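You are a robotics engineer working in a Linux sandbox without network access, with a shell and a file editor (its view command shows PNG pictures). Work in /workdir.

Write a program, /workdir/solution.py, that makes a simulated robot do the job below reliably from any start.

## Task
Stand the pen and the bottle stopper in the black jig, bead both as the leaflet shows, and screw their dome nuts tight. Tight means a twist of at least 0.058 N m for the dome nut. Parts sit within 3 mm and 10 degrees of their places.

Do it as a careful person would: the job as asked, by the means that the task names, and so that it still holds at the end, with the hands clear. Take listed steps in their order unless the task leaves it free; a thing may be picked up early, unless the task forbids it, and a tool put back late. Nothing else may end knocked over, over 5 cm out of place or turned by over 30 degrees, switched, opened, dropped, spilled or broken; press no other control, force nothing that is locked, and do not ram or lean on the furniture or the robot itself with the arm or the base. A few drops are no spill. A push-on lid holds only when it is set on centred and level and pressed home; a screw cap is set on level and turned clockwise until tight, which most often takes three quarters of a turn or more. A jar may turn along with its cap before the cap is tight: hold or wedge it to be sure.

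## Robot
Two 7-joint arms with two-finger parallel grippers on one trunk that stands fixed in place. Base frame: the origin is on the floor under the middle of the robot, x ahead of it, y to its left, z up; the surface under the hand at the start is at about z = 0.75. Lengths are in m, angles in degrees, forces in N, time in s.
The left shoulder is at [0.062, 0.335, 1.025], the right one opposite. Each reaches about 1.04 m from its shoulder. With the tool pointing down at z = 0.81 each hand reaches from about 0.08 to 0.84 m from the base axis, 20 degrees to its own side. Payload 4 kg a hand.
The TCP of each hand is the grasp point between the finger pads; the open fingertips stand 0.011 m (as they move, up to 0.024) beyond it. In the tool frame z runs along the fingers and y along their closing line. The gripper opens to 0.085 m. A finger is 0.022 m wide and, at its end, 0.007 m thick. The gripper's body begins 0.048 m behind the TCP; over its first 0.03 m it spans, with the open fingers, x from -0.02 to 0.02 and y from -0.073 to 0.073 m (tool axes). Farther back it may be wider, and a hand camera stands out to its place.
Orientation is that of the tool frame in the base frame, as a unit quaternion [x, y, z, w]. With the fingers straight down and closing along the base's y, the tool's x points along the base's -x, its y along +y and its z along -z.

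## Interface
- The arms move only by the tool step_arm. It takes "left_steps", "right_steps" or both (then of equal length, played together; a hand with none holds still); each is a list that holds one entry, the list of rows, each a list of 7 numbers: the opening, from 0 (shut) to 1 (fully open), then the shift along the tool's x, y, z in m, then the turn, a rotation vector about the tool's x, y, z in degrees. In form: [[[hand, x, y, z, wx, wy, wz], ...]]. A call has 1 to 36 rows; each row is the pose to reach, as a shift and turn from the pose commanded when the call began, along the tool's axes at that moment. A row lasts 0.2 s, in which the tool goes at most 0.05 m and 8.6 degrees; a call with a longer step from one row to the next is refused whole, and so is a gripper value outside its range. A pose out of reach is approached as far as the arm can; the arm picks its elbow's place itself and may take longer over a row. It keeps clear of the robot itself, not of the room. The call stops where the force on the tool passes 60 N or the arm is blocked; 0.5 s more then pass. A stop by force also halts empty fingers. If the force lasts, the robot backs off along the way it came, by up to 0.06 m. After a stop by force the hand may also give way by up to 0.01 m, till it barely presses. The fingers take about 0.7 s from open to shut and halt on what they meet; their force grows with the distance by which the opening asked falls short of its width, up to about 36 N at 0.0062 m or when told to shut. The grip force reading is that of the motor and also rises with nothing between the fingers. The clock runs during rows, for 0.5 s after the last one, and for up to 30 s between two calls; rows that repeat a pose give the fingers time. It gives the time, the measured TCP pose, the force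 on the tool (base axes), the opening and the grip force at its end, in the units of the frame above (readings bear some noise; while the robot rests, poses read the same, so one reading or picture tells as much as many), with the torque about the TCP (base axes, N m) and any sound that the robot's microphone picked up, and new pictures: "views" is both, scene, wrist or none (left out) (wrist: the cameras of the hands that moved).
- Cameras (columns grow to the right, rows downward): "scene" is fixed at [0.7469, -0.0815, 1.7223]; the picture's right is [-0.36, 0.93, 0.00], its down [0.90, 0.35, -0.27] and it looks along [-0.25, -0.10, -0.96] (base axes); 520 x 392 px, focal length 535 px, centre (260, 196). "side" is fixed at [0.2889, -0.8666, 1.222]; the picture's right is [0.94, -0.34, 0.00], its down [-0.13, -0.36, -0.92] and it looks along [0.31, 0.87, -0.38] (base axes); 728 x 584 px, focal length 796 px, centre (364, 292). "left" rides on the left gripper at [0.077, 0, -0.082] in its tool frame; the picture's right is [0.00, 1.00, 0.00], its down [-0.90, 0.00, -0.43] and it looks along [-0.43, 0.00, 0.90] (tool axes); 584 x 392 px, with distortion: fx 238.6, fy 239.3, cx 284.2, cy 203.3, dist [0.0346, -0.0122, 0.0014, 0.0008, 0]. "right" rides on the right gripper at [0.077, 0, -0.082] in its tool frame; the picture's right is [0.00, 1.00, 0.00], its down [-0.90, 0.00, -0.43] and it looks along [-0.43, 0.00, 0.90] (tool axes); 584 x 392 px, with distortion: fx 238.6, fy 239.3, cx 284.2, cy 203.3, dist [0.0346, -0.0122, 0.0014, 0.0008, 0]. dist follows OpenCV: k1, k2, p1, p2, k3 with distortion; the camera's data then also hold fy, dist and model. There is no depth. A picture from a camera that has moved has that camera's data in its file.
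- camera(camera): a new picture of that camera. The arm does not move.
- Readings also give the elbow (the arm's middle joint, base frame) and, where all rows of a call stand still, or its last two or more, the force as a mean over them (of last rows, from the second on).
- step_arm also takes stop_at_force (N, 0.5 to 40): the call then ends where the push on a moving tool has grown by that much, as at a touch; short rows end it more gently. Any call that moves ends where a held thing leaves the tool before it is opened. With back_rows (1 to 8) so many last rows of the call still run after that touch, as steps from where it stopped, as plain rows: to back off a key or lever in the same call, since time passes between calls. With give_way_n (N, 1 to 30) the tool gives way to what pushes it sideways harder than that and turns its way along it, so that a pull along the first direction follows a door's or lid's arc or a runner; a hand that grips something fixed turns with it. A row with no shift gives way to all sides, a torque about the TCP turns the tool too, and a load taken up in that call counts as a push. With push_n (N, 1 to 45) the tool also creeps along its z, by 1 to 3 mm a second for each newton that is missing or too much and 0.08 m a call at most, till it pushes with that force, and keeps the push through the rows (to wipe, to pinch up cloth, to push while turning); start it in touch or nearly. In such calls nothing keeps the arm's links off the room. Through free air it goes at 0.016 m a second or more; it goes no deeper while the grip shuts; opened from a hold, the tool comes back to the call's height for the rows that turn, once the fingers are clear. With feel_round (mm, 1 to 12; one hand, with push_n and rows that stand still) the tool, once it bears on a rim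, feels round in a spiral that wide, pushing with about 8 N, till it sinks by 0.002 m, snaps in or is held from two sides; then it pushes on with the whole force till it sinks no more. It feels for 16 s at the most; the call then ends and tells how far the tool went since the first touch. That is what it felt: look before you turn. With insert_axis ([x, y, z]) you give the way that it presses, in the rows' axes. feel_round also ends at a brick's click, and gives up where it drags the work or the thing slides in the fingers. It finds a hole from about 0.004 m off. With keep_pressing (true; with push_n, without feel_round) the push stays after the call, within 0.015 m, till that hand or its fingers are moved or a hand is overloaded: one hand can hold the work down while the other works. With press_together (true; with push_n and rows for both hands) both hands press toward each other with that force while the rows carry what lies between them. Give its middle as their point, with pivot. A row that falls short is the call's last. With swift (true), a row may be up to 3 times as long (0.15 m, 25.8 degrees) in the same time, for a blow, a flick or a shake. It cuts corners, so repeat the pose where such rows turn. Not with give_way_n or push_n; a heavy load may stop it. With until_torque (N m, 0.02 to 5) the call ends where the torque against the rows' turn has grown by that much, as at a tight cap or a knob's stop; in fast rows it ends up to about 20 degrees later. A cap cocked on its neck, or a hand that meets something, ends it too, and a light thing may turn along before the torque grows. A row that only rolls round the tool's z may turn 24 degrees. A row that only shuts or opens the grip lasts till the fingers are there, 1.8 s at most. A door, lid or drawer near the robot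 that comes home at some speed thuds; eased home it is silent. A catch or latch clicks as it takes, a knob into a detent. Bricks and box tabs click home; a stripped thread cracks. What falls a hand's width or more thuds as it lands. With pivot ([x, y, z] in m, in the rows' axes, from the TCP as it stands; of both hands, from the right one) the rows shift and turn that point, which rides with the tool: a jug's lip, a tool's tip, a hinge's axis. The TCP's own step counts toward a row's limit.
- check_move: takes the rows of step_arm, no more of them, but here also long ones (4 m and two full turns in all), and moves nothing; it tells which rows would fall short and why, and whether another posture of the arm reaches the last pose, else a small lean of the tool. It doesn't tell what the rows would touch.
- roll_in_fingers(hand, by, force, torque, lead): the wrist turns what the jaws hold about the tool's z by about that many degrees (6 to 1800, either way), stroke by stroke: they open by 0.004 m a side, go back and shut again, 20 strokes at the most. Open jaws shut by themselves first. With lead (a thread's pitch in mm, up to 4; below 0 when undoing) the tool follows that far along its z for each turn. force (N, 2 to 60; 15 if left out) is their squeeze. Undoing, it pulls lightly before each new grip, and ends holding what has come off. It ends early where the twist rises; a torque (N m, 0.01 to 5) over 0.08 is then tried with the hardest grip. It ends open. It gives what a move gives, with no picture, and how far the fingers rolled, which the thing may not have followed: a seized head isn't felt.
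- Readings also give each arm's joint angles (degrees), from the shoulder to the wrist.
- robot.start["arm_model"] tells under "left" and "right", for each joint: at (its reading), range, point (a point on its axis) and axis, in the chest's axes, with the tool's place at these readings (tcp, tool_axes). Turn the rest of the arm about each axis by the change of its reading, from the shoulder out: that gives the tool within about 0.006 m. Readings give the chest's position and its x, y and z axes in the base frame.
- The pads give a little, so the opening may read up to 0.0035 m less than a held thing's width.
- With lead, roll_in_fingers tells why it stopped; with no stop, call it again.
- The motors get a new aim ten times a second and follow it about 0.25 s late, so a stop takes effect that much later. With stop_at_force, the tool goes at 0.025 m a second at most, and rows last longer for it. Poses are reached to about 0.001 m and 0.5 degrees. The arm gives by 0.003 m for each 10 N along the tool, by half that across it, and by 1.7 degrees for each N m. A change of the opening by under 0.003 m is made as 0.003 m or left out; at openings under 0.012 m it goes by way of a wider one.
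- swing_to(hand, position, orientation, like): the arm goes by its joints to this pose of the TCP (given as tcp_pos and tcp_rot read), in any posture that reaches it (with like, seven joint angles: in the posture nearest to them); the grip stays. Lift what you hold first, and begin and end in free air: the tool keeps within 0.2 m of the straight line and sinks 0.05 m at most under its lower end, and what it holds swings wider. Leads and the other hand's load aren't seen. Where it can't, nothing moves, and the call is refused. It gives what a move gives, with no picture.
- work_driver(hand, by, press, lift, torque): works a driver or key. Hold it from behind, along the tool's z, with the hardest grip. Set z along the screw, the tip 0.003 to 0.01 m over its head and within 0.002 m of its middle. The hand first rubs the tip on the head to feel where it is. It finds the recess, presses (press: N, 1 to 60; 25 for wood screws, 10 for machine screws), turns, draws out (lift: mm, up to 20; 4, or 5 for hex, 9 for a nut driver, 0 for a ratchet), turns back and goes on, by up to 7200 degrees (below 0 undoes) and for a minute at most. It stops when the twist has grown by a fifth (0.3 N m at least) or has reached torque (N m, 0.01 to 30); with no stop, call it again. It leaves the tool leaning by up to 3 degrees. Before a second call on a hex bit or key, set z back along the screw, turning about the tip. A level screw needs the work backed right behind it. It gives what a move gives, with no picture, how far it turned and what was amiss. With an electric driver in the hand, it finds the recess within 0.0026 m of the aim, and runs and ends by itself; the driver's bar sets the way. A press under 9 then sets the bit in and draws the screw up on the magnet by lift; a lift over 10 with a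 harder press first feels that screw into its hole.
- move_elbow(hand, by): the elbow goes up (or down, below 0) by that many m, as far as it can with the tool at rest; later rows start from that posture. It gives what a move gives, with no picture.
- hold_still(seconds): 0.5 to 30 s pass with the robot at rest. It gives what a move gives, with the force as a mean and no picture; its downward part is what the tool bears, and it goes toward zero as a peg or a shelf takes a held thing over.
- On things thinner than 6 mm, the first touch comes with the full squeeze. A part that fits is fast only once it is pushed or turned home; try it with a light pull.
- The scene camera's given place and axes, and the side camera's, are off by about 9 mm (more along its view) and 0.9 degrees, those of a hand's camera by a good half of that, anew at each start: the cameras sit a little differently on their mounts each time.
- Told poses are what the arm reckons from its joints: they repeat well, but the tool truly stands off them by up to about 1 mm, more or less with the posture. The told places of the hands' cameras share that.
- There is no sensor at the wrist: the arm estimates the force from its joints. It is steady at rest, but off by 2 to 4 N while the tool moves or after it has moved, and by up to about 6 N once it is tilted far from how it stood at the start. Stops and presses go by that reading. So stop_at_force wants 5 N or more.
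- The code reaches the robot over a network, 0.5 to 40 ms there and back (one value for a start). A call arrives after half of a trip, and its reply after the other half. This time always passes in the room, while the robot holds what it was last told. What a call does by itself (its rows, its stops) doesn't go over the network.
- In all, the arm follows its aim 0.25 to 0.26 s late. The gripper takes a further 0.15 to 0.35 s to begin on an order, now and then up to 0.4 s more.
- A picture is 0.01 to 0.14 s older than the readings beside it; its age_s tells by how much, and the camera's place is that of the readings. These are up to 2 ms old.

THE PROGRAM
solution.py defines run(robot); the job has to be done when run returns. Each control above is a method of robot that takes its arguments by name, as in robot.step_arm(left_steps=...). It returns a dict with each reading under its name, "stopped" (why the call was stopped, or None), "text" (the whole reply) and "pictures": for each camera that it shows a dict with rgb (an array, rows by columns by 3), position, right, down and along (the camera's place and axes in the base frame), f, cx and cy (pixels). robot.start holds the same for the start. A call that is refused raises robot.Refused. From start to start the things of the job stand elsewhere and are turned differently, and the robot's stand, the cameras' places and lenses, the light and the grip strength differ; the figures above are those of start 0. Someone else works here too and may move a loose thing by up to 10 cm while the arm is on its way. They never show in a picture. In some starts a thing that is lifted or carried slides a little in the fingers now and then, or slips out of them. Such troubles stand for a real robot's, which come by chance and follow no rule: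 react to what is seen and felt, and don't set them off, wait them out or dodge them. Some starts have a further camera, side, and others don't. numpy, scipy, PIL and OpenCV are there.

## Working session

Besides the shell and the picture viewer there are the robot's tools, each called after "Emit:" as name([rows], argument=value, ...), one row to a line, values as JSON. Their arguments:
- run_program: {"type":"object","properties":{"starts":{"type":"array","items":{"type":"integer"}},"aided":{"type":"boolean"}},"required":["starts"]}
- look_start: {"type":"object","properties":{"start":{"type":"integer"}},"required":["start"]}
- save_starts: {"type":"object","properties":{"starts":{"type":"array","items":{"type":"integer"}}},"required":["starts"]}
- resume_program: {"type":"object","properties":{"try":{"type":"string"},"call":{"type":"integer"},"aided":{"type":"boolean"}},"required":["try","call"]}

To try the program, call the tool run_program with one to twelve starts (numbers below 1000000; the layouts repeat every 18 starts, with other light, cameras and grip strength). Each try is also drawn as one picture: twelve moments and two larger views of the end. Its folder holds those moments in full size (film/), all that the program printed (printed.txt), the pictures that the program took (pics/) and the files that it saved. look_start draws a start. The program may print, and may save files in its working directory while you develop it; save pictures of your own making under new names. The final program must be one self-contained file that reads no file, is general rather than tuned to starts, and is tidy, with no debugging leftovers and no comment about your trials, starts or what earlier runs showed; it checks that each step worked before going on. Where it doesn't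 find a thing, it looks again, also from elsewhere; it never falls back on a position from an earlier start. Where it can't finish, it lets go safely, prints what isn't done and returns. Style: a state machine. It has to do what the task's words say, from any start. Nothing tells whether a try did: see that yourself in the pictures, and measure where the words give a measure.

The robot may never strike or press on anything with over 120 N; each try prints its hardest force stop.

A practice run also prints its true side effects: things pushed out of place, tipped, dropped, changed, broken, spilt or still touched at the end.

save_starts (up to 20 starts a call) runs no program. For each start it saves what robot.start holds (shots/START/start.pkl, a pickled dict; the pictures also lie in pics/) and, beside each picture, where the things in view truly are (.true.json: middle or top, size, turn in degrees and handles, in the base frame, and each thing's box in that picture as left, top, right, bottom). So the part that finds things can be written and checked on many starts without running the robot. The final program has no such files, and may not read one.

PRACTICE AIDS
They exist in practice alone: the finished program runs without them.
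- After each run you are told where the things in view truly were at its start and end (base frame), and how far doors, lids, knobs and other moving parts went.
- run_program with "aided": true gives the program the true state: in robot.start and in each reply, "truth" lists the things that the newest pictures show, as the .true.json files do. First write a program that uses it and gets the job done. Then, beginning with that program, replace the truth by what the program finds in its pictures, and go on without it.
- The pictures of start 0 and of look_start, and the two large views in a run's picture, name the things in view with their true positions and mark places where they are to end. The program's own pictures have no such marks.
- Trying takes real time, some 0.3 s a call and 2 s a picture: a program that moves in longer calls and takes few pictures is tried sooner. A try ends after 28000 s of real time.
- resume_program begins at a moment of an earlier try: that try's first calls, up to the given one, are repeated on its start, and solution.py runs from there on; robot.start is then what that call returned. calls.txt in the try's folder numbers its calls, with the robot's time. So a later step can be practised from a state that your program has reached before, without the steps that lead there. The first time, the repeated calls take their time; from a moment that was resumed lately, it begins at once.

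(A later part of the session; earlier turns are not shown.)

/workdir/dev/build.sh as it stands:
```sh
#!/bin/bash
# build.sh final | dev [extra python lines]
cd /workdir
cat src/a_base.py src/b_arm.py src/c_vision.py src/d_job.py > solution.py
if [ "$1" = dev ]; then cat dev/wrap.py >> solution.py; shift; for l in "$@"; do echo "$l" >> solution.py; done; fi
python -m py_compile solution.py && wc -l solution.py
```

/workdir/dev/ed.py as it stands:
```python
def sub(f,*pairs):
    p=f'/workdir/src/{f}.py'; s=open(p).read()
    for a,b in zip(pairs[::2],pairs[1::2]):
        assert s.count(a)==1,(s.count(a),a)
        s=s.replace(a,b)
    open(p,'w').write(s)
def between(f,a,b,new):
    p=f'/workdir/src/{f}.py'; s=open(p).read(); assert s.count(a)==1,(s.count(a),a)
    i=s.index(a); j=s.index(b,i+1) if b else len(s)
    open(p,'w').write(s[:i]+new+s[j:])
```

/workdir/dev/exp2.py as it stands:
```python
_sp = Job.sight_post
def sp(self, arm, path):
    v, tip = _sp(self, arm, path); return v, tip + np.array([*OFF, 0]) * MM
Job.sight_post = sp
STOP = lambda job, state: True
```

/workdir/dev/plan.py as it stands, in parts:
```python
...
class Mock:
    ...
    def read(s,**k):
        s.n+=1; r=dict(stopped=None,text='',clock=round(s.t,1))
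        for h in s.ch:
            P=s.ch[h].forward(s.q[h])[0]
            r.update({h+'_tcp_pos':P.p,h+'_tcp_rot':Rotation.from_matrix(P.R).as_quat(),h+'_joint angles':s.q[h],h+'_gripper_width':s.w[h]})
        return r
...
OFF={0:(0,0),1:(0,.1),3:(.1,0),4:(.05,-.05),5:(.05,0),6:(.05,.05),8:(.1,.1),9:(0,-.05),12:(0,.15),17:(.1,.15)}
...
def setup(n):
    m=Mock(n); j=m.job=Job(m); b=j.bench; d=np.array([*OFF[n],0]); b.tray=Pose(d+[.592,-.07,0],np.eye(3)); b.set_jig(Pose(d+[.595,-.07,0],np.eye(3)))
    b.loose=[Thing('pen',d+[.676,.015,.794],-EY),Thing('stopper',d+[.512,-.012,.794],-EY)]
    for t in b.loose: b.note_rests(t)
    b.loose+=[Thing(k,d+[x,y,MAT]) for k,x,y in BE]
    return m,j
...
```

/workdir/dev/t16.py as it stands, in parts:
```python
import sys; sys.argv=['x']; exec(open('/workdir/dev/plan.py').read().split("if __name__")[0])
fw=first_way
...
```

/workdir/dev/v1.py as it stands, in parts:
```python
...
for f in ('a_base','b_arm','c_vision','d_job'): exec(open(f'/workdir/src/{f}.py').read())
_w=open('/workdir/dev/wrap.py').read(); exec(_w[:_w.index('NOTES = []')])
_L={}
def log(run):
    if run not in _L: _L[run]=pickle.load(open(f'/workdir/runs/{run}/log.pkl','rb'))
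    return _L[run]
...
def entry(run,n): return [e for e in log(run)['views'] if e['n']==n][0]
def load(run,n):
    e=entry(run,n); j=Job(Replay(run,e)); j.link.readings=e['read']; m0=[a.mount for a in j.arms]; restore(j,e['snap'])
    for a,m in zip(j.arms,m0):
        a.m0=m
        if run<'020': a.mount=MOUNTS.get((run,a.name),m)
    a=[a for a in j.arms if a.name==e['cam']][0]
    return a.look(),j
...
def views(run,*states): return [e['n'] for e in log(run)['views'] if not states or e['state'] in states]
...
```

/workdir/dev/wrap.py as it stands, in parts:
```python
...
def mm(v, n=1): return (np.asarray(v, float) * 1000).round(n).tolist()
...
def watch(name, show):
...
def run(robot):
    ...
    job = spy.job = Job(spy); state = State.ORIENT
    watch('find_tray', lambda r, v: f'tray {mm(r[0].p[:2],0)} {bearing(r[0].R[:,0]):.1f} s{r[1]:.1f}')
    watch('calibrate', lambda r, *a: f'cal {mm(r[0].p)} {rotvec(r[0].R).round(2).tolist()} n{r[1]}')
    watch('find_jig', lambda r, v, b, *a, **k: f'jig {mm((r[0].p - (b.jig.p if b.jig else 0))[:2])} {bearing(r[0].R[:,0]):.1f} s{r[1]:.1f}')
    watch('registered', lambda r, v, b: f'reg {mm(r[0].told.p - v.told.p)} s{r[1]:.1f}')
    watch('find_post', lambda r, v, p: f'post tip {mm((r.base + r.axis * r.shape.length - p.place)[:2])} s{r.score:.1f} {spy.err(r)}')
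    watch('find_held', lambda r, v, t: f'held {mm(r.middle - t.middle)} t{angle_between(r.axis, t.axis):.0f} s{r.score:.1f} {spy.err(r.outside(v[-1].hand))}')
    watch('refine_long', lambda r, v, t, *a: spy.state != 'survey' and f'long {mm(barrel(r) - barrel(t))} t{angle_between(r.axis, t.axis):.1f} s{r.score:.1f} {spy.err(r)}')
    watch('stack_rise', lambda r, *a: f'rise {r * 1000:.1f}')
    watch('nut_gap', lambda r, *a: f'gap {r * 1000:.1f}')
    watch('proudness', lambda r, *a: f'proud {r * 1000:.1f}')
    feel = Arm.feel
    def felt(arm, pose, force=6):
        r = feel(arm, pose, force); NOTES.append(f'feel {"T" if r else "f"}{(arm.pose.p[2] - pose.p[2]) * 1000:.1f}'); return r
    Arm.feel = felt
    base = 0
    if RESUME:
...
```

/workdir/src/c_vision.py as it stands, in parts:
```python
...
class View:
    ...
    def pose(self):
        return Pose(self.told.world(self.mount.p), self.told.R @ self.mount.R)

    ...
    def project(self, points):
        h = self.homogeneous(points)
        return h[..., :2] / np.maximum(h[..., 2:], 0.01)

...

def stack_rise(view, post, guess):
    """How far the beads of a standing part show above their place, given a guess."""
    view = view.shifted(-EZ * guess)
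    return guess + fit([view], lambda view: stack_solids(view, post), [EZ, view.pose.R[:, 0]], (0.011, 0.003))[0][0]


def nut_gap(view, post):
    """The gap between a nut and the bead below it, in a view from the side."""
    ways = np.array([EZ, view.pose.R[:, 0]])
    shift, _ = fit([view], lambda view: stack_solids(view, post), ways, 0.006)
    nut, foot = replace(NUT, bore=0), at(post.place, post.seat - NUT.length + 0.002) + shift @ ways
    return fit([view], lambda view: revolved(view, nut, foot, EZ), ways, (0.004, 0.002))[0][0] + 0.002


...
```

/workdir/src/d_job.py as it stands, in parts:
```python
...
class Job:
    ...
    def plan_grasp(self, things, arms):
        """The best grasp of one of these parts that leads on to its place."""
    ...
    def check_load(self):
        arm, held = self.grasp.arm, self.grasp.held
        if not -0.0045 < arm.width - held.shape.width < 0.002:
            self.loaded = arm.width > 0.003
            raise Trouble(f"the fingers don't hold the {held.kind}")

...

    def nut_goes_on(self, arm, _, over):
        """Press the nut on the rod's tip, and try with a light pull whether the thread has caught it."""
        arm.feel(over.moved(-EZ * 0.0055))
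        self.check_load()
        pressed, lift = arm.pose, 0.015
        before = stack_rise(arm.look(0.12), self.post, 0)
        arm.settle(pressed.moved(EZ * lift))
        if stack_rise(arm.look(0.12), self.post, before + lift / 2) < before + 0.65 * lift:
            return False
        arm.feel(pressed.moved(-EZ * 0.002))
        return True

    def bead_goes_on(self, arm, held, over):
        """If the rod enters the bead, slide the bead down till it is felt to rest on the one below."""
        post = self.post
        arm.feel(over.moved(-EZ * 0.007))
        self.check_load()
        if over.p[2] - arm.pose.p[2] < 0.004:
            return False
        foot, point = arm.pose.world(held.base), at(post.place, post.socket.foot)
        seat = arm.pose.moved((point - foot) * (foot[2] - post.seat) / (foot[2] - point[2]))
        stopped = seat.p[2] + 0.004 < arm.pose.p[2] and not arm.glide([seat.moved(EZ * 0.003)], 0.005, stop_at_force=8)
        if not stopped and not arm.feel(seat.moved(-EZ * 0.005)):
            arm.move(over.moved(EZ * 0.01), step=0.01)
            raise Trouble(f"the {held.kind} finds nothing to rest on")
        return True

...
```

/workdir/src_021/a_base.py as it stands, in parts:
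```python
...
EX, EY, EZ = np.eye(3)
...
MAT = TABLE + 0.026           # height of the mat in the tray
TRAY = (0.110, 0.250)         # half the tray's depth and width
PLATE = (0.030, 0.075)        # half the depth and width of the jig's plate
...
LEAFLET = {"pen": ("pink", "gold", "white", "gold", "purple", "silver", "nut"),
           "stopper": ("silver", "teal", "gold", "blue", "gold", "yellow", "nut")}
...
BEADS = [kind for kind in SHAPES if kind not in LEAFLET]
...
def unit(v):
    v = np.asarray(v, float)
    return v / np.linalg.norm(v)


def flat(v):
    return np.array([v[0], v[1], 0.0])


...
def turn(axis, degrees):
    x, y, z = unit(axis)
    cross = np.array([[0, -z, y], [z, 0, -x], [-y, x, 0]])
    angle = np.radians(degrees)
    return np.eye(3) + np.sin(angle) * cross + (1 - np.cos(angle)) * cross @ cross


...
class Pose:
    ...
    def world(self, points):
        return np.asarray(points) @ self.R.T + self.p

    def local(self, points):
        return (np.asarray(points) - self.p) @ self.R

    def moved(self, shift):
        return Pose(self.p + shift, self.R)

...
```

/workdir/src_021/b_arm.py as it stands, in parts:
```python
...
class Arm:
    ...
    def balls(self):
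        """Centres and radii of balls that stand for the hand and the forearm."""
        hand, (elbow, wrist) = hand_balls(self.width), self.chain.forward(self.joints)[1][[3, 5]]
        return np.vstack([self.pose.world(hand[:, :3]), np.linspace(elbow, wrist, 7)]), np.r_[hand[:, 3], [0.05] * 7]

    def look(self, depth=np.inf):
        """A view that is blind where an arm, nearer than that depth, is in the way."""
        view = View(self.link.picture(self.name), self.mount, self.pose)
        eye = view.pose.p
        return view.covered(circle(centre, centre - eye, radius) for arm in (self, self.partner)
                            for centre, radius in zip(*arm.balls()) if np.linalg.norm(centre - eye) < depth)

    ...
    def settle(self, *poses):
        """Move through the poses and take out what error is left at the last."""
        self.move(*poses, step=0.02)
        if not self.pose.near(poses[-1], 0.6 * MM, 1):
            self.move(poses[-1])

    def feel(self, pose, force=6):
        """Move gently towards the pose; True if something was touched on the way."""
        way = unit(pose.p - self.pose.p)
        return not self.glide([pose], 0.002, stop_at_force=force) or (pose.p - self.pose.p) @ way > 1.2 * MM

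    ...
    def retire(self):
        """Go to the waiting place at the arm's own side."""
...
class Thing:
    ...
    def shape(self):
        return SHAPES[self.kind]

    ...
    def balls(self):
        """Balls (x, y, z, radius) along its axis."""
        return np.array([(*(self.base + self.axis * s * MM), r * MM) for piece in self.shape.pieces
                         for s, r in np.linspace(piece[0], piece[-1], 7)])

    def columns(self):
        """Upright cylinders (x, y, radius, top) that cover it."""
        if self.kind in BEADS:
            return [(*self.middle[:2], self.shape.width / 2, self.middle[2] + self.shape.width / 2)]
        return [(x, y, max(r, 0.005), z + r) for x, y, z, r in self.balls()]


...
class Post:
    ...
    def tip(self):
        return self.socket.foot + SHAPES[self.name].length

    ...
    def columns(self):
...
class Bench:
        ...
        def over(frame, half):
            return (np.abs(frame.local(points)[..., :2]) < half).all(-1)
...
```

View /workdir/v/a.png

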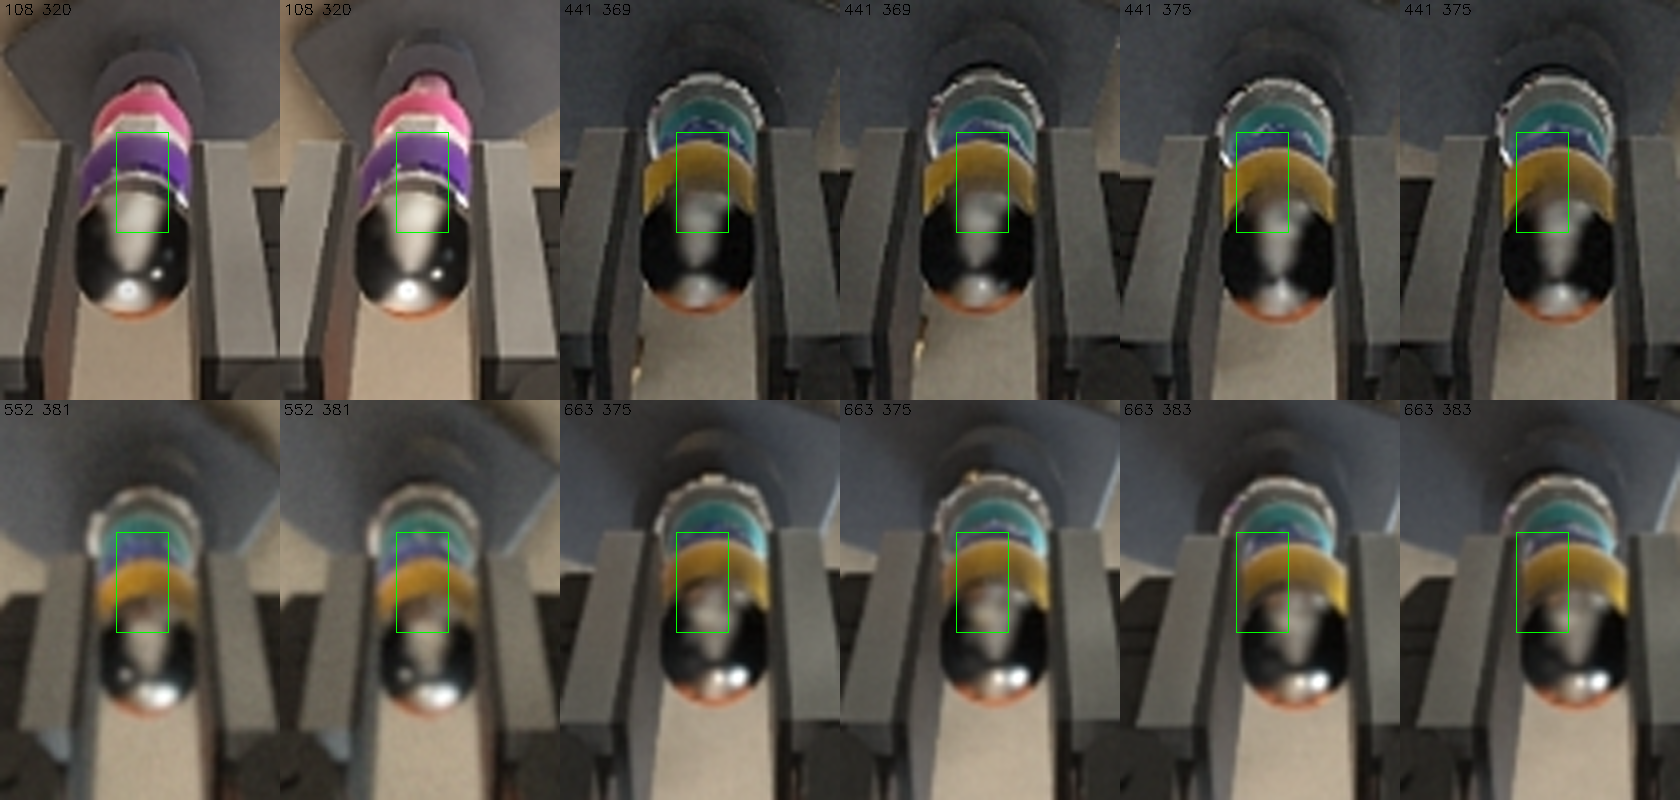

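```bash
cd /workdir && cat > /tmp/a.py <<'E'
exec(open('/workdir/dev/v1.py').read())
import glob,re
def likeness(before, after, spot):
    u, v = np.round(before.project(spot)).astype(int)
    patch, area = before.colour[v - 8:v + 9, u - 7:u + 8], after.colour[v - 9:v + 10, u - 9:u + 10]
    return cv2.matchTemplate(area, patch, cv2.TM_CCOEFF_NORMED).max()
for d in ['/workdir/runs/025_start0']+sorted(glob.glob('/workdir/runs/026_start*')):
    r=d.split('/')[-1]
    ns=[n for n in views(r,'thread') if entry(r,n)['snap']['rest']['grasp'][1]['held'][1]['kind']=='nut']
    for a,b in zip(ns[::2],ns[1::2]):
        (v1,j),(v2,_)=load(r,a),load(r,b)
        if np.linalg.norm(flat(v1.hand.p-v2.hand.p))>0.01: continue
        base=v1.hand.world(j.grasp.held.base); way=unit(flat(v1.pose.p-base))
        print(r,a,j.post.name,[round(float(likeness(v1,v2,base-EZ*dz+way*k)),2) for dz,k in((0.02,0.009),(0.03,0.009),(0.04,0.009),(0.04,0.0))])
    _L.clear()
E
python /tmp/a.py | cut -c1-400
```

```text
025_start0 340 pen [0.53, 0.49, 0.68, 0.4]
025_start0 347 pen [0.45, 0.47, 0.65, 0.45]
025_start0 353 pen [0.56, 0.65, 0.76, 0.38]
025_start0 362 pen [0.65, 0.77, 0.86, 0.58]
025_start0 369 pen [0.3, 0.43, 0.59, -0.11]
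025_start0 376 pen [0.42, 0.61, 0.76, 0.23]
025_start0 383 pen [0.99, 0.99, 0.98, 0.99]
026_start108 320 pen [0.98, 0.97, 0.92, 0.97]
026_start108 375 stopper [0.98, 0.95, 0.91, 0.98]
026_start219 326 pen [1.0, 1.0, 0.99, 1.0]
026_start219 380 stopper [0.95, 0.92, 0.86, 0.96]
026_start330 322 pen [0.98, 0.96, 0.95, 0.99]
026_start330 382 stopper [0.95, 0.92, 0.85, 0.96]
026_start441 317 pen [0.99, 0.98, 0.97, 0.99]
026_start441 369 stopper [0.91, 0.8, 0.8, 0.93]
026_start441 375 stopper [0.88, 0.83, 0.85, 0.9]
026_start552 329 pen [0.99, 0.97, 0.97, 0.99]
026_start552 381 stopper [0.96, 0.93, 0.86, 0.97]
026_start663 321 pen [0.99, 0.98, 0.98, 0.99]
026_start663 375 stopper [0.92, 0.87, 0.77, 0.93]
026_start663 383 stopper [0.93, 0.91, 0.86, 0.97]
```

```bash
cd /workdir && cat > /tmp/e.py <<'E'
exec(open('/workdir/dev/ed.py').read())
between('c_vision','def stack_rise(','def nut_gap(','''def likeness(before, after, spot):
    """How alike two views are, from -1 to 1, at the pixels that show a spot in the first."""
    u, v = np.round(before.project(spot)).astype(int)
    patch, area = before.colour[v - 8:v + 9, u - 7:u + 8], after.colour[v - 9:v + 10, u - 9:u + 10]
    return cv2.matchTemplate(area, patch, cv2.TM_CCOEFF_NORMED).max()


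''')
between('d_job','    def nut_goes_on(','    def bead_goes_on(','''    def nut_goes_on(self, arm, held, over):
        """Press the nut on the rod's tip. If the thread has caught it, the beads come along at a light pull."""
        arm.feel(over.moved(-EZ * 0.0055))
        self.check_load()
        pressed = arm.look()
        arm.settle(pressed.hand.moved(EZ * 0.015))
        if likeness(pressed, arm.look(), pressed.hand.world(held.base) - EZ * 0.04) < 0.77:
            return False
        arm.feel(pressed.hand.moved(-EZ * 0.002))
        return True

''')
p='/workdir/dev/wrap.py'; s=open(p).read()
s=s.replace("watch('stack_rise', lambda r, *a: f'rise {r * 1000:.1f}')","watch('likeness', lambda r, *a: f'like {r:.2f}')")
open(p,'w').write(s)
E
python /tmp/e.py; dev/build.sh dev "RESUME=('026_start663', 367)" "$(cat dev/exp2.py)" "OFF=(-3.0,1.0)"; grep -v '^$' runs/026_start663/printed.txt | grep -E 'stand|seat|!' | cut -c1-420;  grep -v '^$' runs/026_start663/printed.txt | grep -E 'thread' | cut -c1-60
```

```text
1864 solution.py
41 116 stand  reg [1.4, 0.4, 0.7] s2.9 | long [0.8, 0.6, 1.2] t0.0 s2.3  | reg [-0.1, 0.5, 1.4] s2.1 | feel f0.0 (1s)
53 124 seat  reg [1.3, 0.1, 0.9] s2.1 | post tip [1.2, 0.8] s2.4  | proud -4.1 (0s)
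   ! 79 170.6 the right tool went since the first touch: [-0.0009, -0.0009, -0.0189] | stopped in row 3 (right hand): it sank and bears again, or is held from two sides; the commanded 
67 172 stand  reg [0.8, -0.7, 1.4] s1.8 | long [-0.3, -0.2, 2.2] t0.1 s2.0  | reg [0.6, -0.3, 1.0] s2.4 | feel T20.9 (1s)
80 180 seat  reg [-3.6, -2.2, 0.3] s1.2 | post tip [-6.6, -3.8] s2.0  | proud 1.7 (0s)
327 826 tighten  reg [0.2, -0.3, 0.5] s1.3 | feel f-0.5 | post tip [0.1, 1.7] s2.3  | post tip [-1.0, 0.0] s1.5  | post tip [0.1, 1.7] s2.3  | roll 870.0 | roll 730.0 | roll 553.0! | roll 2.0! | roll 2.0! | gap 0.8 (2s)
389 1123 tighten  reg [-0.0, -0.9, 0.4] s1.8 | feel f0.5 | post tip [1.2, 0.2] s2.3  | post tip [2.1, -0.9] s1.9  | post tip [1.2, 0.2] s2.3  | roll 870.0 | roll 910.0 | roll 373.0! | roll 1.0! | roll 0.0! | gap 0.7 (2s)
94 218 thread  post tip [1.4, -0.6] s2.6  | held [-1.0, 0.1,
112 246 thread  post tip [-0.4, -2.6] s3.0  | held [-0.2, -0
129 273 thread  post tip [0.9, 0.0] s2.7  | held [-0.3, -0.1
149 310 thread  post tip [-1.6, -2.7] s2.5  | held [0.0, 0.1
167 338 thread  post tip [-0.3, 0.5] s2.5  | held [0.1, -0.0
186 369 thread  post tip [0.2, -3.2] s2.9  | held [-0.4, -0.
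203 396 thread  post tip [0.9, -0.5] s2.5  | held [0.2, -0.1
222 428 thread  post tip [0.3, -2.6] s2.7  | held [0.0, 0.1,
240 456 thread  post tip [-0.3, 0.9] s2.6  | held [0.2, -0.1
258 481 thread  post tip [1.0, -3.3] s2.2  | held [-0.5, 0.0
275 507 thread  post tip [-0.1, 0.8] s2.7  | held [0.0, 0.0,
296 542 thread  post tip [2.6, -4.6] s2.4  | held [-0.4, 0.0
314 571 thread  post tip [-0.4, 1.0] s2.5  | held [-0.2, -0.
367 870 thread  post tip [3.0, -3.7] s2.7  | held [-0.4, 0.1
```

Emit:
resume_program(try="026_start663", call=367, aided=true)

```text
start 663: the program ran to its end; ended at 863 s after 13 calls; force stops 0; side effects: none; picture: runs/027_start663/film.png
truly, at the start (base frame, m): pen blank middle [0.776, -0.065, 0.794], turned 0.0 degrees; round pink bead middle [0.67, -0.205, 0.783], turned -90.0 degrees; gold spacer middle [0.766, 0.065, 0.78], turned -90.0 degrees; faceted white bead middle [0.695, 0.12, 0.783], turned -90.0 degrees; gold spacer middle [0.647, -0.26, 0.78], turned -90.0 degrees; round purple bead middle [0.743, 0.12, 0.783], turned -90.0 degrees; silver spacer middle [0.622, -0.205, 0.78], turned -90.0 degrees; bottle stopper middle [0.612, -0.078, 0.794], turned -177.0 degrees; silver spacer middle [0.67, 0.065, 0.78], turned -90.0 degrees; round teal bead middle [0.622, 0.065, 0.783], turned -90.0 degrees; gold spacer middle [0.695, -0.26, 0.78], turned -90.0 degrees; faceted blue bead middle [0.718, 0.065, 0.783], turned -90.0 degrees; gold spacer middle [0.743, -0.26, 0.78], turned -90.0 degrees; round yellow bead middle [0.718, -0.205, 0.783], turned -90.0 degrees; dome nut middle [0.647, 0.12, 0.784], turned -90.0 degrees; dome nut middle [0.766, -0.205, 0.784], turned -90.0 degrees
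truly, at the end (base frame, m): pen blank middle [0.694, -0.028, 0.866], turned 40.0 degrees; round pink bead middle [0.694, -0.028, 0.878], turned -82.0 degrees; gold spacer middle [0.695, -0.112, 0.897], turned -101.0 degrees; faceted white bead middle [0.694, -0.028, 0.901], turned -98.0 degrees; gold spacer middle [0.694, -0.028, 0.89], turned -71.0 degrees; round purple bead middle [0.693, -0.027, 0.923], turned -102.0 degrees; silver spacer middle [0.696, -0.112, 0.852], turned -87.0 degrees; bottle stopper middle [0.696, -0.112, 0.856], turned 13.0 degrees; silver spacer middle [0.693, -0.027, 0.935], turned -95.0 degrees; round teal bead middle [0.695, -0.112, 0.863], turned -109.0 degrees; gold spacer middle [0.696, -0.113, 0.875], turned -39.0 degrees; faceted blue bead middle [0.696, -0.113, 0.886], turned -88.0 degrees; gold spacer middle [0.693, -0.028, 0.912], turned -72.0 degrees; round yellow bead middle [0.696, -0.113, 0.908], turned -84.0 degrees; dome nut middle [0.693, -0.027, 0.947], turned -116.0 degrees; dome nut middle [0.696, -0.112, 0.928], turned -83.0 degrees
367 863 thread  post tip [3.1, -4.2] s2.9 err [0.3, -1.9, -1.0] tilt 2 | held [-0.4, 0.1, -0.3] t4 s3.0 err [0.4, -0.3, 0.3] tilt 0 | feel T3.7 | like 0.97 | feel T2.0 (1s)
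```

```bash
cd /workdir && dev/build.sh dev "RESUME=('026_start663', 367)" "$(cat dev/exp2.py)" "OFF=(1.0,-2.5)"
```

```text
1864 solution.py
```

Emit:
resume_program(try="026_start663", call=367, aided=true)

```text
start 663: the program ran to its end; ended at 873 s after 27 calls; force stops 0; side effects: none; picture: runs/028_start663/film.png
truly, at the start (base frame, m): pen blank middle [0.776, -0.065, 0.794], turned 0.0 degrees; round pink bead middle [0.67, -0.205, 0.783], turned -90.0 degrees; gold spacer middle [0.766, 0.065, 0.78], turned -90.0 degrees; faceted white bead middle [0.695, 0.12, 0.783], turned -90.0 degrees; gold spacer middle [0.647, -0.26, 0.78], turned -90.0 degrees; round purple bead middle [0.743, 0.12, 0.783], turned -90.0 degrees; silver spacer middle [0.622, -0.205, 0.78], turned -90.0 degrees; bottle stopper middle [0.612, -0.078, 0.794], turned -177.0 degrees; silver spacer middle [0.67, 0.065, 0.78], turned -90.0 degrees; round teal bead middle [0.622, 0.065, 0.783], turned -90.0 degrees; gold spacer middle [0.695, -0.26, 0.78], turned -90.0 degrees; faceted blue bead middle [0.718, 0.065, 0.783], turned -90.0 degrees; gold spacer middle [0.743, -0.26, 0.78], turned -90.0 degrees; round yellow bead middle [0.718, -0.205, 0.783], turned -90.0 degrees; dome nut middle [0.647, 0.12, 0.784], turned -90.0 degrees; dome nut middle [0.766, -0.205, 0.784], turned -90.0 degrees
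truly, at the end (base frame, m): pen blank middle [0.694, -0.028, 0.866], turned 40.0 degrees; round pink bead middle [0.694, -0.028, 0.878], turned -82.0 degrees; gold spacer middle [0.695, -0.112, 0.897], turned -132.0 degrees; faceted white bead middle [0.694, -0.028, 0.901], turned -98.0 degrees; gold spacer middle [0.694, -0.028, 0.89], turned -71.0 degrees; round purple bead middle [0.693, -0.028, 0.923], turned -102.0 degrees; silver spacer middle [0.695, -0.113, 0.852], turned -87.0 degrees; bottle stopper middle [0.695, -0.112, 0.856], turned 13.0 degrees; silver spacer middle [0.693, -0.028, 0.935], turned -95.0 degrees; round teal bead middle [0.695, -0.112, 0.863], turned -125.0 degrees; gold spacer middle [0.695, -0.112, 0.875], turned -89.0 degrees; faceted blue bead middle [0.695, -0.112, 0.886], turned -127.0 degrees; gold spacer middle [0.693, -0.028, 0.912], turned -72.0 degrees; round yellow bead middle [0.695, -0.112, 0.908], turned -69.0 degrees; dome nut middle [0.693, -0.027, 0.947], turned -116.0 degrees; dome nut middle [0.695, -0.112, 0.928], turned -83.0 degrees
367 873 thread  post tip [3.2, -4.2] s2.8 err [0.4, -1.9, -1.0] tilt 2 | held [-0.4, 0.1, -0.3] t4 s2.9 err [0.5, -0.5, -0.2] tilt 0 | feel T6.3 | like 0.65 | feel T6.4 | like 0.61 | feel T4.9 | like 0.97 | feel T1.4 (1s)
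```

```bash
cd /workdir && cat dev/plan.py; cat > /tmp/a.py <<'E'
exec(open('/workdir/dev/v1.py').read())
import glob,re
for d in sorted(glob.glob('/workdir/runs/02[016]_start*')):
    r=d.split('/')[-1]; M=log(r)['marks']; first=None; out=[]
    for n,st,s in M:
        b=s['bench'][1]
        if st=='choose' and first is None: first=[(t[1]['kind'],t[1]['base']) for t in b['loose']]
        if st=='pick' and first:
            g=s['rest']['grasp'][1]; P=Pose(**g['pose'][1]); k=g['held'][1]['kind']; p=P.world(g['held'][1]['base'])
            dd=min((np.linalg.norm(p-q) for kk,q in first if kk==k),default=1)
            if dd>0.007:
                tray=Pose(**b['tray'][1]); q=min(((np.linalg.norm(p-q),tuple(q)) for kk,q in first if kk==k),default=(0,p))[1]
                out.append(f'{k}@{n} {mm(tray.local(q)[:2],0)}->{mm(tray.local(p)[:2],0)}')
    print(r,out); _L.clear()
E
python /tmp/a.py | cut -c1-300
```

```text
import pickle,json,sys,time
for f in ('a_base','b_arm','c_vision','d_job'): exec(open(f'/workdir/src/{f}.py').read())
class Refused(Exception): pass
class Mock:
    Refused=Refused
    def __init__(s,n):
        s.start=pickle.load(open(f'/workdir/shots/{n}/start.pkl','rb')); s.t=0; s.n=0; s.swings=0; s.minm=99
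        s.ch={h:Chain(s.start,h) for h in('left','right')}; s.q={h:np.array(s.start[h+'_joint angles'],float) for h in s.ch}; s.w={h:0.085 for h in s.ch}
    def read(s,**k):
        s.n+=1; r=dict(stopped=None,text='',clock=round(s.t,1))
        for h in s.ch:
            P=s.ch[h].forward(s.q[h])[0]
            r.update({h+'_tcp_pos':P.p,h+'_tcp_rot':Rotation.from_matrix(P.R).as_quat(),h+'_joint angles':s.q[h],h+'_gripper_width':s.w[h]})
        return r
    def step_arm(s,left_steps=None,right_steps=None,**o):
        h='left' if left_steps else 'right'; rows=(left_steps or right_steps)[0]; assert len(rows)<=36
        P=s.ch[h].forward(s.q[h])[0]; last=P
        for r in rows:
            Q=Pose(P.world(r[1:4]),P.R@Rotation.from_rotvec(r[4:],degrees=True).as_matrix())
            assert Q.near(last,0.05,8.6); s.t+=0.2; last=Q
            q=s.ch[h].follow(Q,s.q[h]); assert q is not None,'reach'
            m=np.minimum(q-s.ch[h].limits[:,0],s.ch[h].limits[:,1]-q).min(); s.minm=min(s.minm,m); assert m>0,('limit',q); s.q[h]=q
        s.t+=0.5; s.w[h]=rows[-1][0]*0.085; return s.read()
    def swing_to(s,hand,position,orientation,like): s.t+=3.4; s.g=min(getattr(s,"g",9),[a for a in s.job.arms if a.name==hand][0].sweep_gap(s.q[hand],np.array(like))); s.q[hand]=np.array(like); s.swings+=1; return s.read()
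OFF={0:(0,0),1:(0,.1),3:(.1,0),4:(.05,-.05),5:(.05,0),6:(.05,.05),8:(.1,.1),9:(0,-.05),12:(0,.15),17:(.1,.15)}
BE=[('silver',.522,-.205),('pink',.57,-.205),('yellow',.618,-.205),('nut',.666,-.205),('gold',.547,-.26),('gold',.595,-.26),('gold',.643,-.26),('teal',.522,.065),('silver',.57,.065),('blue',.618,.065),('gold',.666,.065),('nut',.547,.12),('white',.595,.12),('purple',.643,.12)]
def setup(n):
    m=Mock(n); j=m.job=Job(m); b=j.bench; d=np.array([*OFF[n],0]); b.tray=Pose(d+[.592,-.07,0],np.eye(3)); b.set_jig(Pose(d+[.595,-.07,0],np.eye(3)))
    b.loose=[Thing('pen',d+[.676,.015,.794],-EY),Thing('stopper',d+[.512,-.012,.794],-EY)]
    for t in b.loose: b.note_rests(t)
    b.loose+=[Thing(k,d+[x,y,MAT]) for k,x,y in BE]
    return m,j
def dry(n,verbose):
    m,j=setup(n); b=j.bench; out=[]; t0=time.time()
    for a in j.arms: a.opening=0.035; a.retire()
    j.look_from=lambda arm,pose:(arm.partner.retire(),arm.travel([arm.high(pose),pose]))
    for x,y in product((0.62,0.45),either_way(0.25)): a=j.arms[y<0]; j.look_from(a,overlooking(a,[x,y],CRUISE+0.10))
    for a in j.arms:
        s=a.chain.side; j.look_from(a,overlooking(a,b.tray.world([0,0.05*s,0]),CRUISE+0.02))
        for sw,sh in ((-30,0.19),(30,0.13)): p=b.tray.world([0,sh*s,0]); j.look_from(a,overlooking(a,p,MAT+0.125,a.heading(p)+sw))
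        for x,y,sw in ((0,0.10,0),(0.03,0.18,30),(-0.05,0.03,-20),(-0.04,0.2,-20)): j.look_from(a,overlooking(a,b.tray.world([x,y*s,0]),CRUISE,-sw*s))
    sw0=m.swings
    while (st:=j.choose()) is not State.FINISH:
        p=j.post
        if st is State.TIGHTEN:
            t=min(j.arms,key=lambda a:np.linalg.norm(flat(p.place-a.chain.shoulder))); h=t.partner; t.retire()
            w=first_way(h,hold_ways(b,h,p),'hold'); h.opening=opening_for(p.name)+.005; h.travel(w[:2],w[2:]); h.move(w[2])
            u=first_way(t,turn_ways(t,p),'nut'); t.opening=opening_for('nut'); t.travel(u[:2],u[2:]); t.move(*u[2:]); t.move(u[4],u[3]); t.retire(); h.move(w[1]); p.tight=True
            out.append(f"T {t.name[0]} lean {angle_between(u[-1].R[:,2],-EZ):.1f} hold {bearing(w[2].R[:,2]):.0f}"); continue
        g=j.grasp; a=g.arm; a.partner.retire(); a.opening=g.opening; k=g.held.kind
        th=[t for t in b.loose if np.linalg.norm(t.middle-g.thing.middle)<MM][0]; gap=b.clearance(trace(g.path[:-2],0.02),g.opening,[th])
        a.travel(g.path[:2],g.path[2:]+g.onward); a.move(*g.path[2:-1]); b.loose.remove(th)
        w=first_way(a,j.ways(g),'put')
        if k in BEADS: a.travel(w[:2],w[2:]); a.move(*w[2:]); p.beads.append(k); a.move(w[3].moved(EZ*0.025))
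        else:
            lg=b.clearance(trace([*g.path[-2:],w[0]],0.02)[2:],0.02,load=g.held)
            a.travel(w[:1],w[1:]); o=a.partner; o.opening=STROKE; ww=first_way(o,watch_ways(b,o,p,w[1]),'watch'); o.travel(ww); a.move(*w[1:3]); og=(np.linalg.norm(a.balls()[0][:,None]-o.balls()[0],axis=2)-a.balls()[1][:,None]-o.balls()[1]).min(); a.move(w[3]); p.stands=True; o.retire()
            out.append(f"{k} {a.name[0]} roll {np.degrees(np.arcsin(g.pose.R[2,1])):.0f} tilt {angle_between(g.pose.R[:,2],-EZ):.0f} gap {gap*1000:.0f} hd {bearing(w[1].R[:,2]):.0f} one {len(g.onward)>0} loadgap {lg*1000:.0f} watch {bearing(ww[1].R[:,2]):.0f} {np.linalg.norm(flat(ww[1].p-p.place)):.2f} og {og*1000:.0f}")
        if verbose: print(k,a.name,round(gap,3),m.swings,round(m.t))
    print(n,'t',round(m.t),'swings',sw0,m.swings-sw0,"margin",round(m.minm),"gap",round(m.g,3),f'{time.time()-t0:.0f}s\n   ','\n    '.join(out[:2]),out[2:])
if __name__=='__main__':
  for n in map(int,sys.argv[1:]):
    try: dry(n,len(sys.argv)==2)
    except Exception as e: import traceback; print(n,traceback.format_exc()[-1100:])
020_start11 ['nut@391 [-44.0, 189.0]->[51.0, 219.0]']
020_start12 []
020_start13 []
020_start2 []
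020_start5 ['pink@111 [-18.0, -132.0]->[-69.0, -106.0]']
020_start8 ['gold@255 [72.0, 135.0]->[82.0, 197.0]', 'nut@404 [73.0, -135.0]->[63.0, -87.0]']
021_start0 ['pen@51 [95.0, -9.0]->[85.0, 86.0]']
021_start1 []
021_start10 ['yellow@283 [27.0, -135.0]->[27.0, -135.0]']
021_start14 ['pen@73 [99.0, -4.0]->[87.0, 85.0]', 'nut@338 [-40.0, 191.0]->[-63.0, 124.0]']
021_start15 []
021_start16 []
021_start3 []
021_start6 []
021_start7 []
021_start9 ['silver@271 [-21.0, 135.0]->[56.0, 127.0]']
026_start108 []
026_start219 []
026_start330 []
026_start441 ['white@163 [3.0, 192.0]->[22.0, 229.0]']
026_start552 []
026_start663 []
```

```bash
cd /workdir && cat > dev/mc.py <<'E'
__name__='x'
exec(open('/workdir/dev/plan.py').read())
rng=np.random.default_rng(int(sys.argv[1])); res=[]
for it in range(int(sys.argv[2])):
    n=rng.choice(list(OFF)); m,j=setup(n); b=j.bench
    for a in j.arms: a.opening=0.035; a.retire()
    order=[(p,k) for ks in zip(*LEAFLET.values()) for p,k in zip(LEAFLET,ks)]
    step=rng.integers(14)
    for p in b.posts.values(): p.stands=True
    b.loose=[t for t in b.loose if t.kind in BEADS]
    for p,k in order[:step]:
        c=[t for t in b.loose if t.kind==k]; b.loose.remove(c[rng.integers(len(c))]); b.posts[p].beads.append(k)
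    p,k=order[step]; j.post=b.posts[p]; c=[t for t in b.loose if t.kind==k]; t=c[rng.integers(len(c))]; b.loose.remove(t)
    while True:
        u=t.moved(turn(EZ,rng.uniform(0,360))@EX*rng.uniform(0.03,0.1)); r=u.shape.width/2
        if (np.abs(b.tray.local(u.base)[:2])>np.subtract(TRAY,r)).any(): continue
        dj=np.linalg.norm(np.maximum(np.abs(b.jig.local(u.base)[:2])-PLATE,0))-r
        do=min(np.hypot(u.base[0]-x,u.base[1]-y)-rr-r for x,y,rr,_ in b.columns())
        if min(dj,do)>0.002: break
    b.loose.append(u); t0=time.time()
    try: g=j.plan_grasp([u],j.arms); ok=True
    except Trouble: ok=False
    res.append((ok,min(dj,do)))
    if not ok: print('fail layout',n,k,'step',step,'at',mm:=(b.tray.local(u.base)[:2]*1000).round(),f'jig {dj*1000:.0f} other {do*1000:.0f} {time.time()-t0:.0f}s',flush=True)
R=np.array(res); print(len(R),R[:,0].mean(),[(g,int((R[:,1]>g).sum()),round(R[R[:,1]>g,0].mean(),2)) for g in(0.005,0.01,0.02)])
E
(timeout 560 python dev/mc.py 1 110 > /tmp/m1 2>&1 &) ; timeout 560 python dev/mc.py 2 110 > /tmp/m2 2>&1; sleep 5; cat /tmp/m1 /tmp/m2
```

```text
110 1.0 [(0.005, 102, np.float64(1.0)), (0.01, 90, np.float64(1.0)), (0.02, 64, np.float64(1.0))]
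fail layout 8 blue step 7 at [93. 84.] jig 52 other 11 0s
fail layout 8 gold step 9 at [  51. -118.] jig 40 other 14 0s
110 0.9818181818181818 [(0.005, 104, np.float64(0.98)), (0.01, 92, np.float64(0.98)), (0.02, 61, np.float64(1.0))]
```

```bash
cd /workdir && cat > dev/mc2.py <<'E'
__name__='x'
exec(open('/workdir/dev/plan.py').read())
rng=np.random.default_rng(int(sys.argv[1])); res=[]
for it in range(int(sys.argv[2])):
    n=rng.choice(list(OFF)); m,j=setup(n); b=j.bench
    for a in j.arms: a.opening=0.035; a.retire()
    k=sys.argv[3]
    if k=='stopper': b.posts['pen'].stands=True; b.loose=[t for t in b.loose if t.kind!='pen']
    j.post=b.posts[k]; t=[t for t in b.loose if t.kind==k][0]; b.loose.remove(t); tries=0
    while True:
        tries+=1
        u=t.moved(turn(EZ,rng.uniform(0,360))@EX*rng.uniform(0.03,0.1)); u.base[2]=MAT+u.shape.width/2; B=u.balls()
        if (np.abs(b.tray.local(B[:,:3])[:,:2])>TRAY).any(): continue
        dj=(np.linalg.norm(np.maximum(np.abs(b.jig.local(B[:,:3])[:,:2])-PLATE,0),axis=1)-B[:,3]).min()
        do=min((np.hypot(B[:,0]-x,B[:,1]-y)-rr-B[:,3]).min() for x,y,rr,_ in b.columns())
        if min(dj,do)>0.004: break
    b.loose.append(u); t0=time.time()
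    try: g=j.plan_grasp([u],j.arms); ok=True
    except Trouble: ok=False
    res.append((ok,min(dj,do),tries))
    print(ok,'layout',n,k,'shift',((u.base-t.base)[:2]*1000).round(),f'jig {dj*1000:.0f} other {do*1000:.0f} {time.time()-t0:.0f}s',flush=True)
R=np.array(res); print(len(R),R[:,0].mean(),R[:,2].mean())
E
(timeout 500 python dev/mc2.py 1 20 pen > /tmp/m1 2>&1 &) ; timeout 500 python dev/mc2.py 2 20 stopper > /tmp/m2 2>&1; sleep 15; cat /tmp/m1 /tmp/m2
```

```text
True layout 5 pen shift [-38.  11.] jig 8 other 23 1s
True layout 6 pen shift [-36.  25.] jig 9 other 22 1s
True layout 6 pen shift [-38.  -4.] jig 8 other 23 1s
True layout 3 pen shift [-33.   9.] jig 12 other 18 1s
True layout 5 pen shift [21. 86.] jig 67 other 10 1s
True layout 8 pen shift [-32.  72.] jig 14 other 10 0s
False layout 9 pen shift [-24.  18.] jig 21 other 10 0s
False layout 1 pen shift [-34. -50.] jig 11 other 15 0s
True layout 12 pen shift [-37.  57.] jig 8 other 8 1s
False layout 12 pen shift [-41.  46.] jig 5 other 8 0s
True layout 6 pen shift [-27.  65.] jig 18 other 5 1s
True layout 4 pen shift [ 21. -80.] jig 67 other 12 1s
True layout 9 pen shift [-35.  -0.] jig 10 other 20 1s
False layout 6 pen shift [-41.  29.] jig 4 other 17 0s
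True layout 8 pen shift [22. 53.] jig 67 other 7 1s
False layout 12 pen shift [-36. -44.] jig 10 other 16 0s
True layout 4 pen shift [-31.  -1.] jig 14 other 16 1s
False layout 4 pen shift [ 26. -18.] jig 71 other 11 0s
False layout 9 pen shift [ 26. -70.] jig 71 other 13 0s
True layout 4 pen shift [ 19. -70.] jig 64 other 7 1s
20 0.65 4.85
True layout 12 stopper shift [-26.  83.] jig 67 other 9 1s
False layout 3 stopper shift [35. 49.] jig 5 other 19 0s
False layout 8 stopper shift [27. 36.] jig 14 other 5 0s
False layout 8 stopper shift [32. -7.] jig 8 other 8 0s
True layout 4 stopper shift [24. 64.] jig 16 other 8 1s
False layout 12 stopper shift [ 28. -26.] jig 13 other 7 0s
False layout 3 stopper shift [30. -7.] jig 10 other 6 0s
True layout 1 stopper shift [23. 59.] jig 17 other 6 1s
False layout 5 stopper shift [34. 50.] jig 6 other 18 0s
True layout 1 stopper shift [26. 40.] jig 14 other 8 1s
True layout 17 stopper shift [22. 46.] jig 18 other 5 1s
True layout 1 stopper shift [ 30. -72.] jig 10 other 6 1s
True layout 0 stopper shift [-23.  57.] jig 63 other 6 1s
True layout 4 stopper shift [32. 40.] jig 9 other 12 1s
True layout 5 stopper shift [-29. -27.] jig 69 other 8 1s
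False layout 4 stopper shift [34. 78.] jig 7 other 11 0s
False layout 4 stopper shift [ 35. -27.] jig 5 other 14 0s
False layout 9 stopper shift [34. 62.] jig 7 other 17 0s
False layout 5 stopper shift [ 31. -36.] jig 10 other 6 0s
False layout 3 stopper shift [31. 82.] jig 11 other 7 0s
20 0.45 10.45
```

```bash
cd /workdir && python - <<'E'
import re,glob,numpy as np
Z=[];L=[]
for f in sorted(glob.glob('runs/02[01]_start*/printed.txt')):
    T=open(f).read()
    for m in re.finditer(r'held \[(.*?)\] t\d+ s[\d.]+ err \[(.*?)\] tilt (\d+)',T): Z.append((*eval(m[2]),int(m[3])))
    for l in T.split('\n'):
        if ' stand ' in l:
            m=re.search(r'long \[(.*?)\] t([\d.]+) s[\d.]+ err \[(.*?)\] tilt (\d+)',l)
            if m: L.append((f[5:16],m[1],m[2],m[4],re.findall(r'feel (\S+)',l)))
Z=np.array(Z); print(len(Z),Z.mean(0).round(2),Z.std(0).round(2),np.sort(Z[:,2])[[0,1,2,-3,-2,-1]],np.sort(Z[:,3])[-5:])
for l in L: print(l)
E
for d in runs/026_start*; do grep -v '^$' $d/printed.txt | grep -E ' stand | seat ' | cut -c1-250; done
```

```text
211 [-0.16 -0.01 -0.01  0.4 ] [0.49 0.56 0.6  0.63] [-1.7 -1.6 -1.5  1.4  1.4  2.2] [2. 2. 3. 3. 3.]
('020_start11', '0.7, 0.5, 0.4', '0.1', '1', ['f0.4'])
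('020_start11', '0.7, 0.4, 0.6', '0.2', '0', ['T4.0'])
('020_start12', '-1.1, -0.2, -0.7', '0.4', '0', ['f-0.0'])
('020_start12', '0.1, -0.0, -0.0', '0.6', '1', ['T5.2'])
('020_start13', '-0.0, -0.0, 0.2', '0.6', '1', ['f0.0'])
('020_start13', '-0.1, -0.1, 0.8', '0.2', '0', ['T4.3'])
('020_start2/', '-0.4, -0.1, 0.1', '0.1', '0', ['f0.8'])
('020_start2/', '-0.5, -0.3, -0.6', '0.1', '0', ['T3.4'])
('020_start5/', '-0.6, -0.5, -0.1', '0.2', '0', ['f0.6'])
('020_start5/', '-0.5, -0.3, 1.0', '0.4', '1', ['T5.6'])
('020_start8/', '0.8, 0.7, -1.3', '0.3', '0', ['f0.1'])
('020_start8/', '0.1, 0.1, -0.9', '0.0', '0', ['T2.3'])
('021_start0/', '2.1, 0.7, -1.0', '0.5', '0', ['f-0.4'])
('021_start0/', '2.5, -0.3, 0.3', '0.3', '2', ['T3.7'])
('021_start1/', '1.5, 0.8, 0.8', '0.5', '0', ['f-0.0'])
('021_start1/', '0.7, 0.3, 0.3', '0.0', '0', ['T4.6'])
('021_start10', '0.1, 0.1, -1.4', '0.2', '1', ['f0.5'])
('021_start10', '-0.8, -0.3, -0.2', '0.3', '1', ['T3.7'])
('021_start14', '-0.9, -0.3, -0.5', '0.5', '1', ['f-0.4'])
('021_start14', '1.7, 0.9, 1.2', '0.5', '2', ['T5.9'])
('021_start15', '0.4, 0.3, 0.3', '0.4', '1', ['f0.3'])
('021_start15', '-0.7, -0.4, 1.1', '0.1', '0', ['T2.6'])
('021_start16', '0.2, 0.1, -0.4', '0.1', '0', ['f-0.1'])
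('021_start16', '-0.9, -0.6, 0.9', '0.3', '0', ['T2.5'])
('021_start3/', '-1.7, -1.2, -0.3', '0.2', '0', ['f0.7'])
('021_start3/', '-1.6, -0.9, 1.0', '0.0', '1', ['T3.4'])
('021_start6/', '0.6, 0.6, -0.0', '0.6', '0', ['f0.9'])
('021_start6/', '-0.3, -0.2, 1.5', '0.5', '0', ['T4.7'])
('021_start7/', '1.1, 0.4, -0.0', '0.5', '0', ['f0.3'])
('021_start7/', '0.1, 0.1, 1.0', '0.3', '1', ['T3.1'])
('021_start9/', '-0.4, -0.3, -0.2', '0.0', '1', ['f0.1'])
('021_start9/', '-0.9, -0.5, 1.0', '0.6', '0', ['T2.1'])
42 114 stand  reg [1.2, -0.1, 0.6] s2.5 | long [0.4, 0.1, 1.1] t0.0 s1.9  | reg [0.1, 0.4, 1.1] s2.3 | feel f0.2 (1s)
52 123 seat  reg [1.2, -0.1, 0.6] s2.5 | post tip [0.0, 0.0] s2.3  | proud 0.3 (0s)
66 187 stand  reg [0.3, -0.5, 0.6] s1.9 | long [0.1, -0.0, 0.7] t0.5 s1.9  | reg [0.1, -1.2, 1.6] s2.0 | feel T2.5 (1s)
79 200 seat  reg [0.4, -0.3, 0.3] s1.2 | post tip [0.5, -0.1] s1.6  | proud -0.4 (0s)
41 115 stand  reg [2.2, 0.0, 1.7] s2.7 | long [1.2, 0.9, 2.3] t0.0 s2.3  | reg [0.8, -0.8, 0.9] s1.7 | feel f0.0 (1s)
52 123 seat  reg [2.0, -0.1, 1.7] s2.1 | post tip [0.5, 0.4] s2.0  | proud 0.0 (0s)
65 184 stand  reg [1.6, -0.6, 1.8] s1.8 | long [0.8, 0.4, 2.0] t0.2 s1.9  | reg [1.2, -1.3, 1.0] s2.0 | reg [1.6, -0.6, 1.8] s1.7 | long [-0.4, -0.2, -0.6] t0.3 s1.8  | reg [1.2, -1.6, 0.8] s2.1 | feel T1.9 (1s)
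82 193 seat  reg [1.6, -0.3, 1.4] s1.3 | post tip [0.9, 0.5] s2.5  | proud 0.6 (0s)
42 119 stand  reg [-0.3, -0.2, -0.1] s3.1 | long [-0.6, -0.5, -0.7] t0.3 s2.5  | reg [-0.3, 0.5, 0.9] s2.3 | feel f0.4 (1s)
55 127 seat  reg [-0.3, -0.3, -0.0] s2.1 | post tip [-0.4, -0.3] s3.0  | proud 0.0 (0s)
71 189 stand  reg [-0.5, -0.6, 0.2] s2.1 | long [-1.0, -0.7, -0.7] t0.4 s2.5  | reg [-0.3, 0.4, 0.1] s2.8 | feel T2.7 (1s)
84 198 seat  reg [-0.8, -0.7, 0.1] s1.5 | post tip [-0.5, -0.4] s2.0  | proud 1.2 (0s)
41 115 stand  reg [-1.0, -1.2, 0.5] s2.6 | long [-0.4, -0.3, 0.5] t0.5 s2.1  | reg [0.5, -0.4, 1.1] s2.2 | feel f-0.1 (1s)
53 124 seat  reg [-1.1, -1.3, 0.6] s1.8 | post tip [0.7, 0.6] s2.2  | proud -0.6 (0s)
67 198 stand  reg [-0.9, -1.4, 1.1] s1.6 | long [0.3, 0.2, 1.4] t0.8 s1.9  | reg [1.0, -0.9, 1.2] s1.9 | feel T3.2 (1s)
79 206 seat  reg [-1.2, -1.3, 0.8] s1.0 | post tip [0.6, 0.4] s2.3  | proud 1.0 (0s)
39 127 stand  reg [1.0, -0.4, -0.7] s1.8 | long [2.0, 0.3, 0.0] t0.4 s1.2  | reg [0.5, -1.1, 2.1] s2.3 | feel f-0.5 (1s)
57 142 seat  reg [1.0, -0.3, -0.6] s1.7 | post tip [-0.6, -0.1] s1.4  | proud 1.0 (0s)
76 211 stand  reg [1.1, -1.1, -1.0] s2.1 | long [2.4, -0.8, -0.9] t0.2 s1.7  | reg [-0.5, -2.6, 2.5] s1.6 | reg [1.0, -1.0, -0.9] s1.8 | long [0.3, -0.1, 1.9] t0.3 s1.4  | reg [-0.5, -2.6, 2.5] s1.5 | feel T2.3 (1s)
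92 220 seat  reg [0.9, -1.3, -1.3] s1.7 | post tip [-0.6, 0.2] s1.8  | proud -0.8 (0s)
41 116 stand  reg [1.4, 0.4, 0.7] s2.9 | long [0.8, 0.6, 1.2] t0.0 s2.3  | reg [-0.1, 0.5, 1.4] s2.1 | feel f0.0 (1s)
53 124 seat  reg [1.3, 0.1, 0.9] s2.1 | post tip [1.2, 0.8] s2.4  | proud -4.1 (0s)
67 172 stand  reg [0.8, -0.7, 1.4] s1.8 | long [-0.3, -0.2, 2.2] t0.1 s2.0  | reg [0.6, -0.3, 1.0] s2.4 | feel T20.9 (1s)
80 180 seat  reg [-3.6, -2.2, 0.3] s1.2 | post tip [-6.6, -3.8] s2.0  | proud 1.7 (0s)
```

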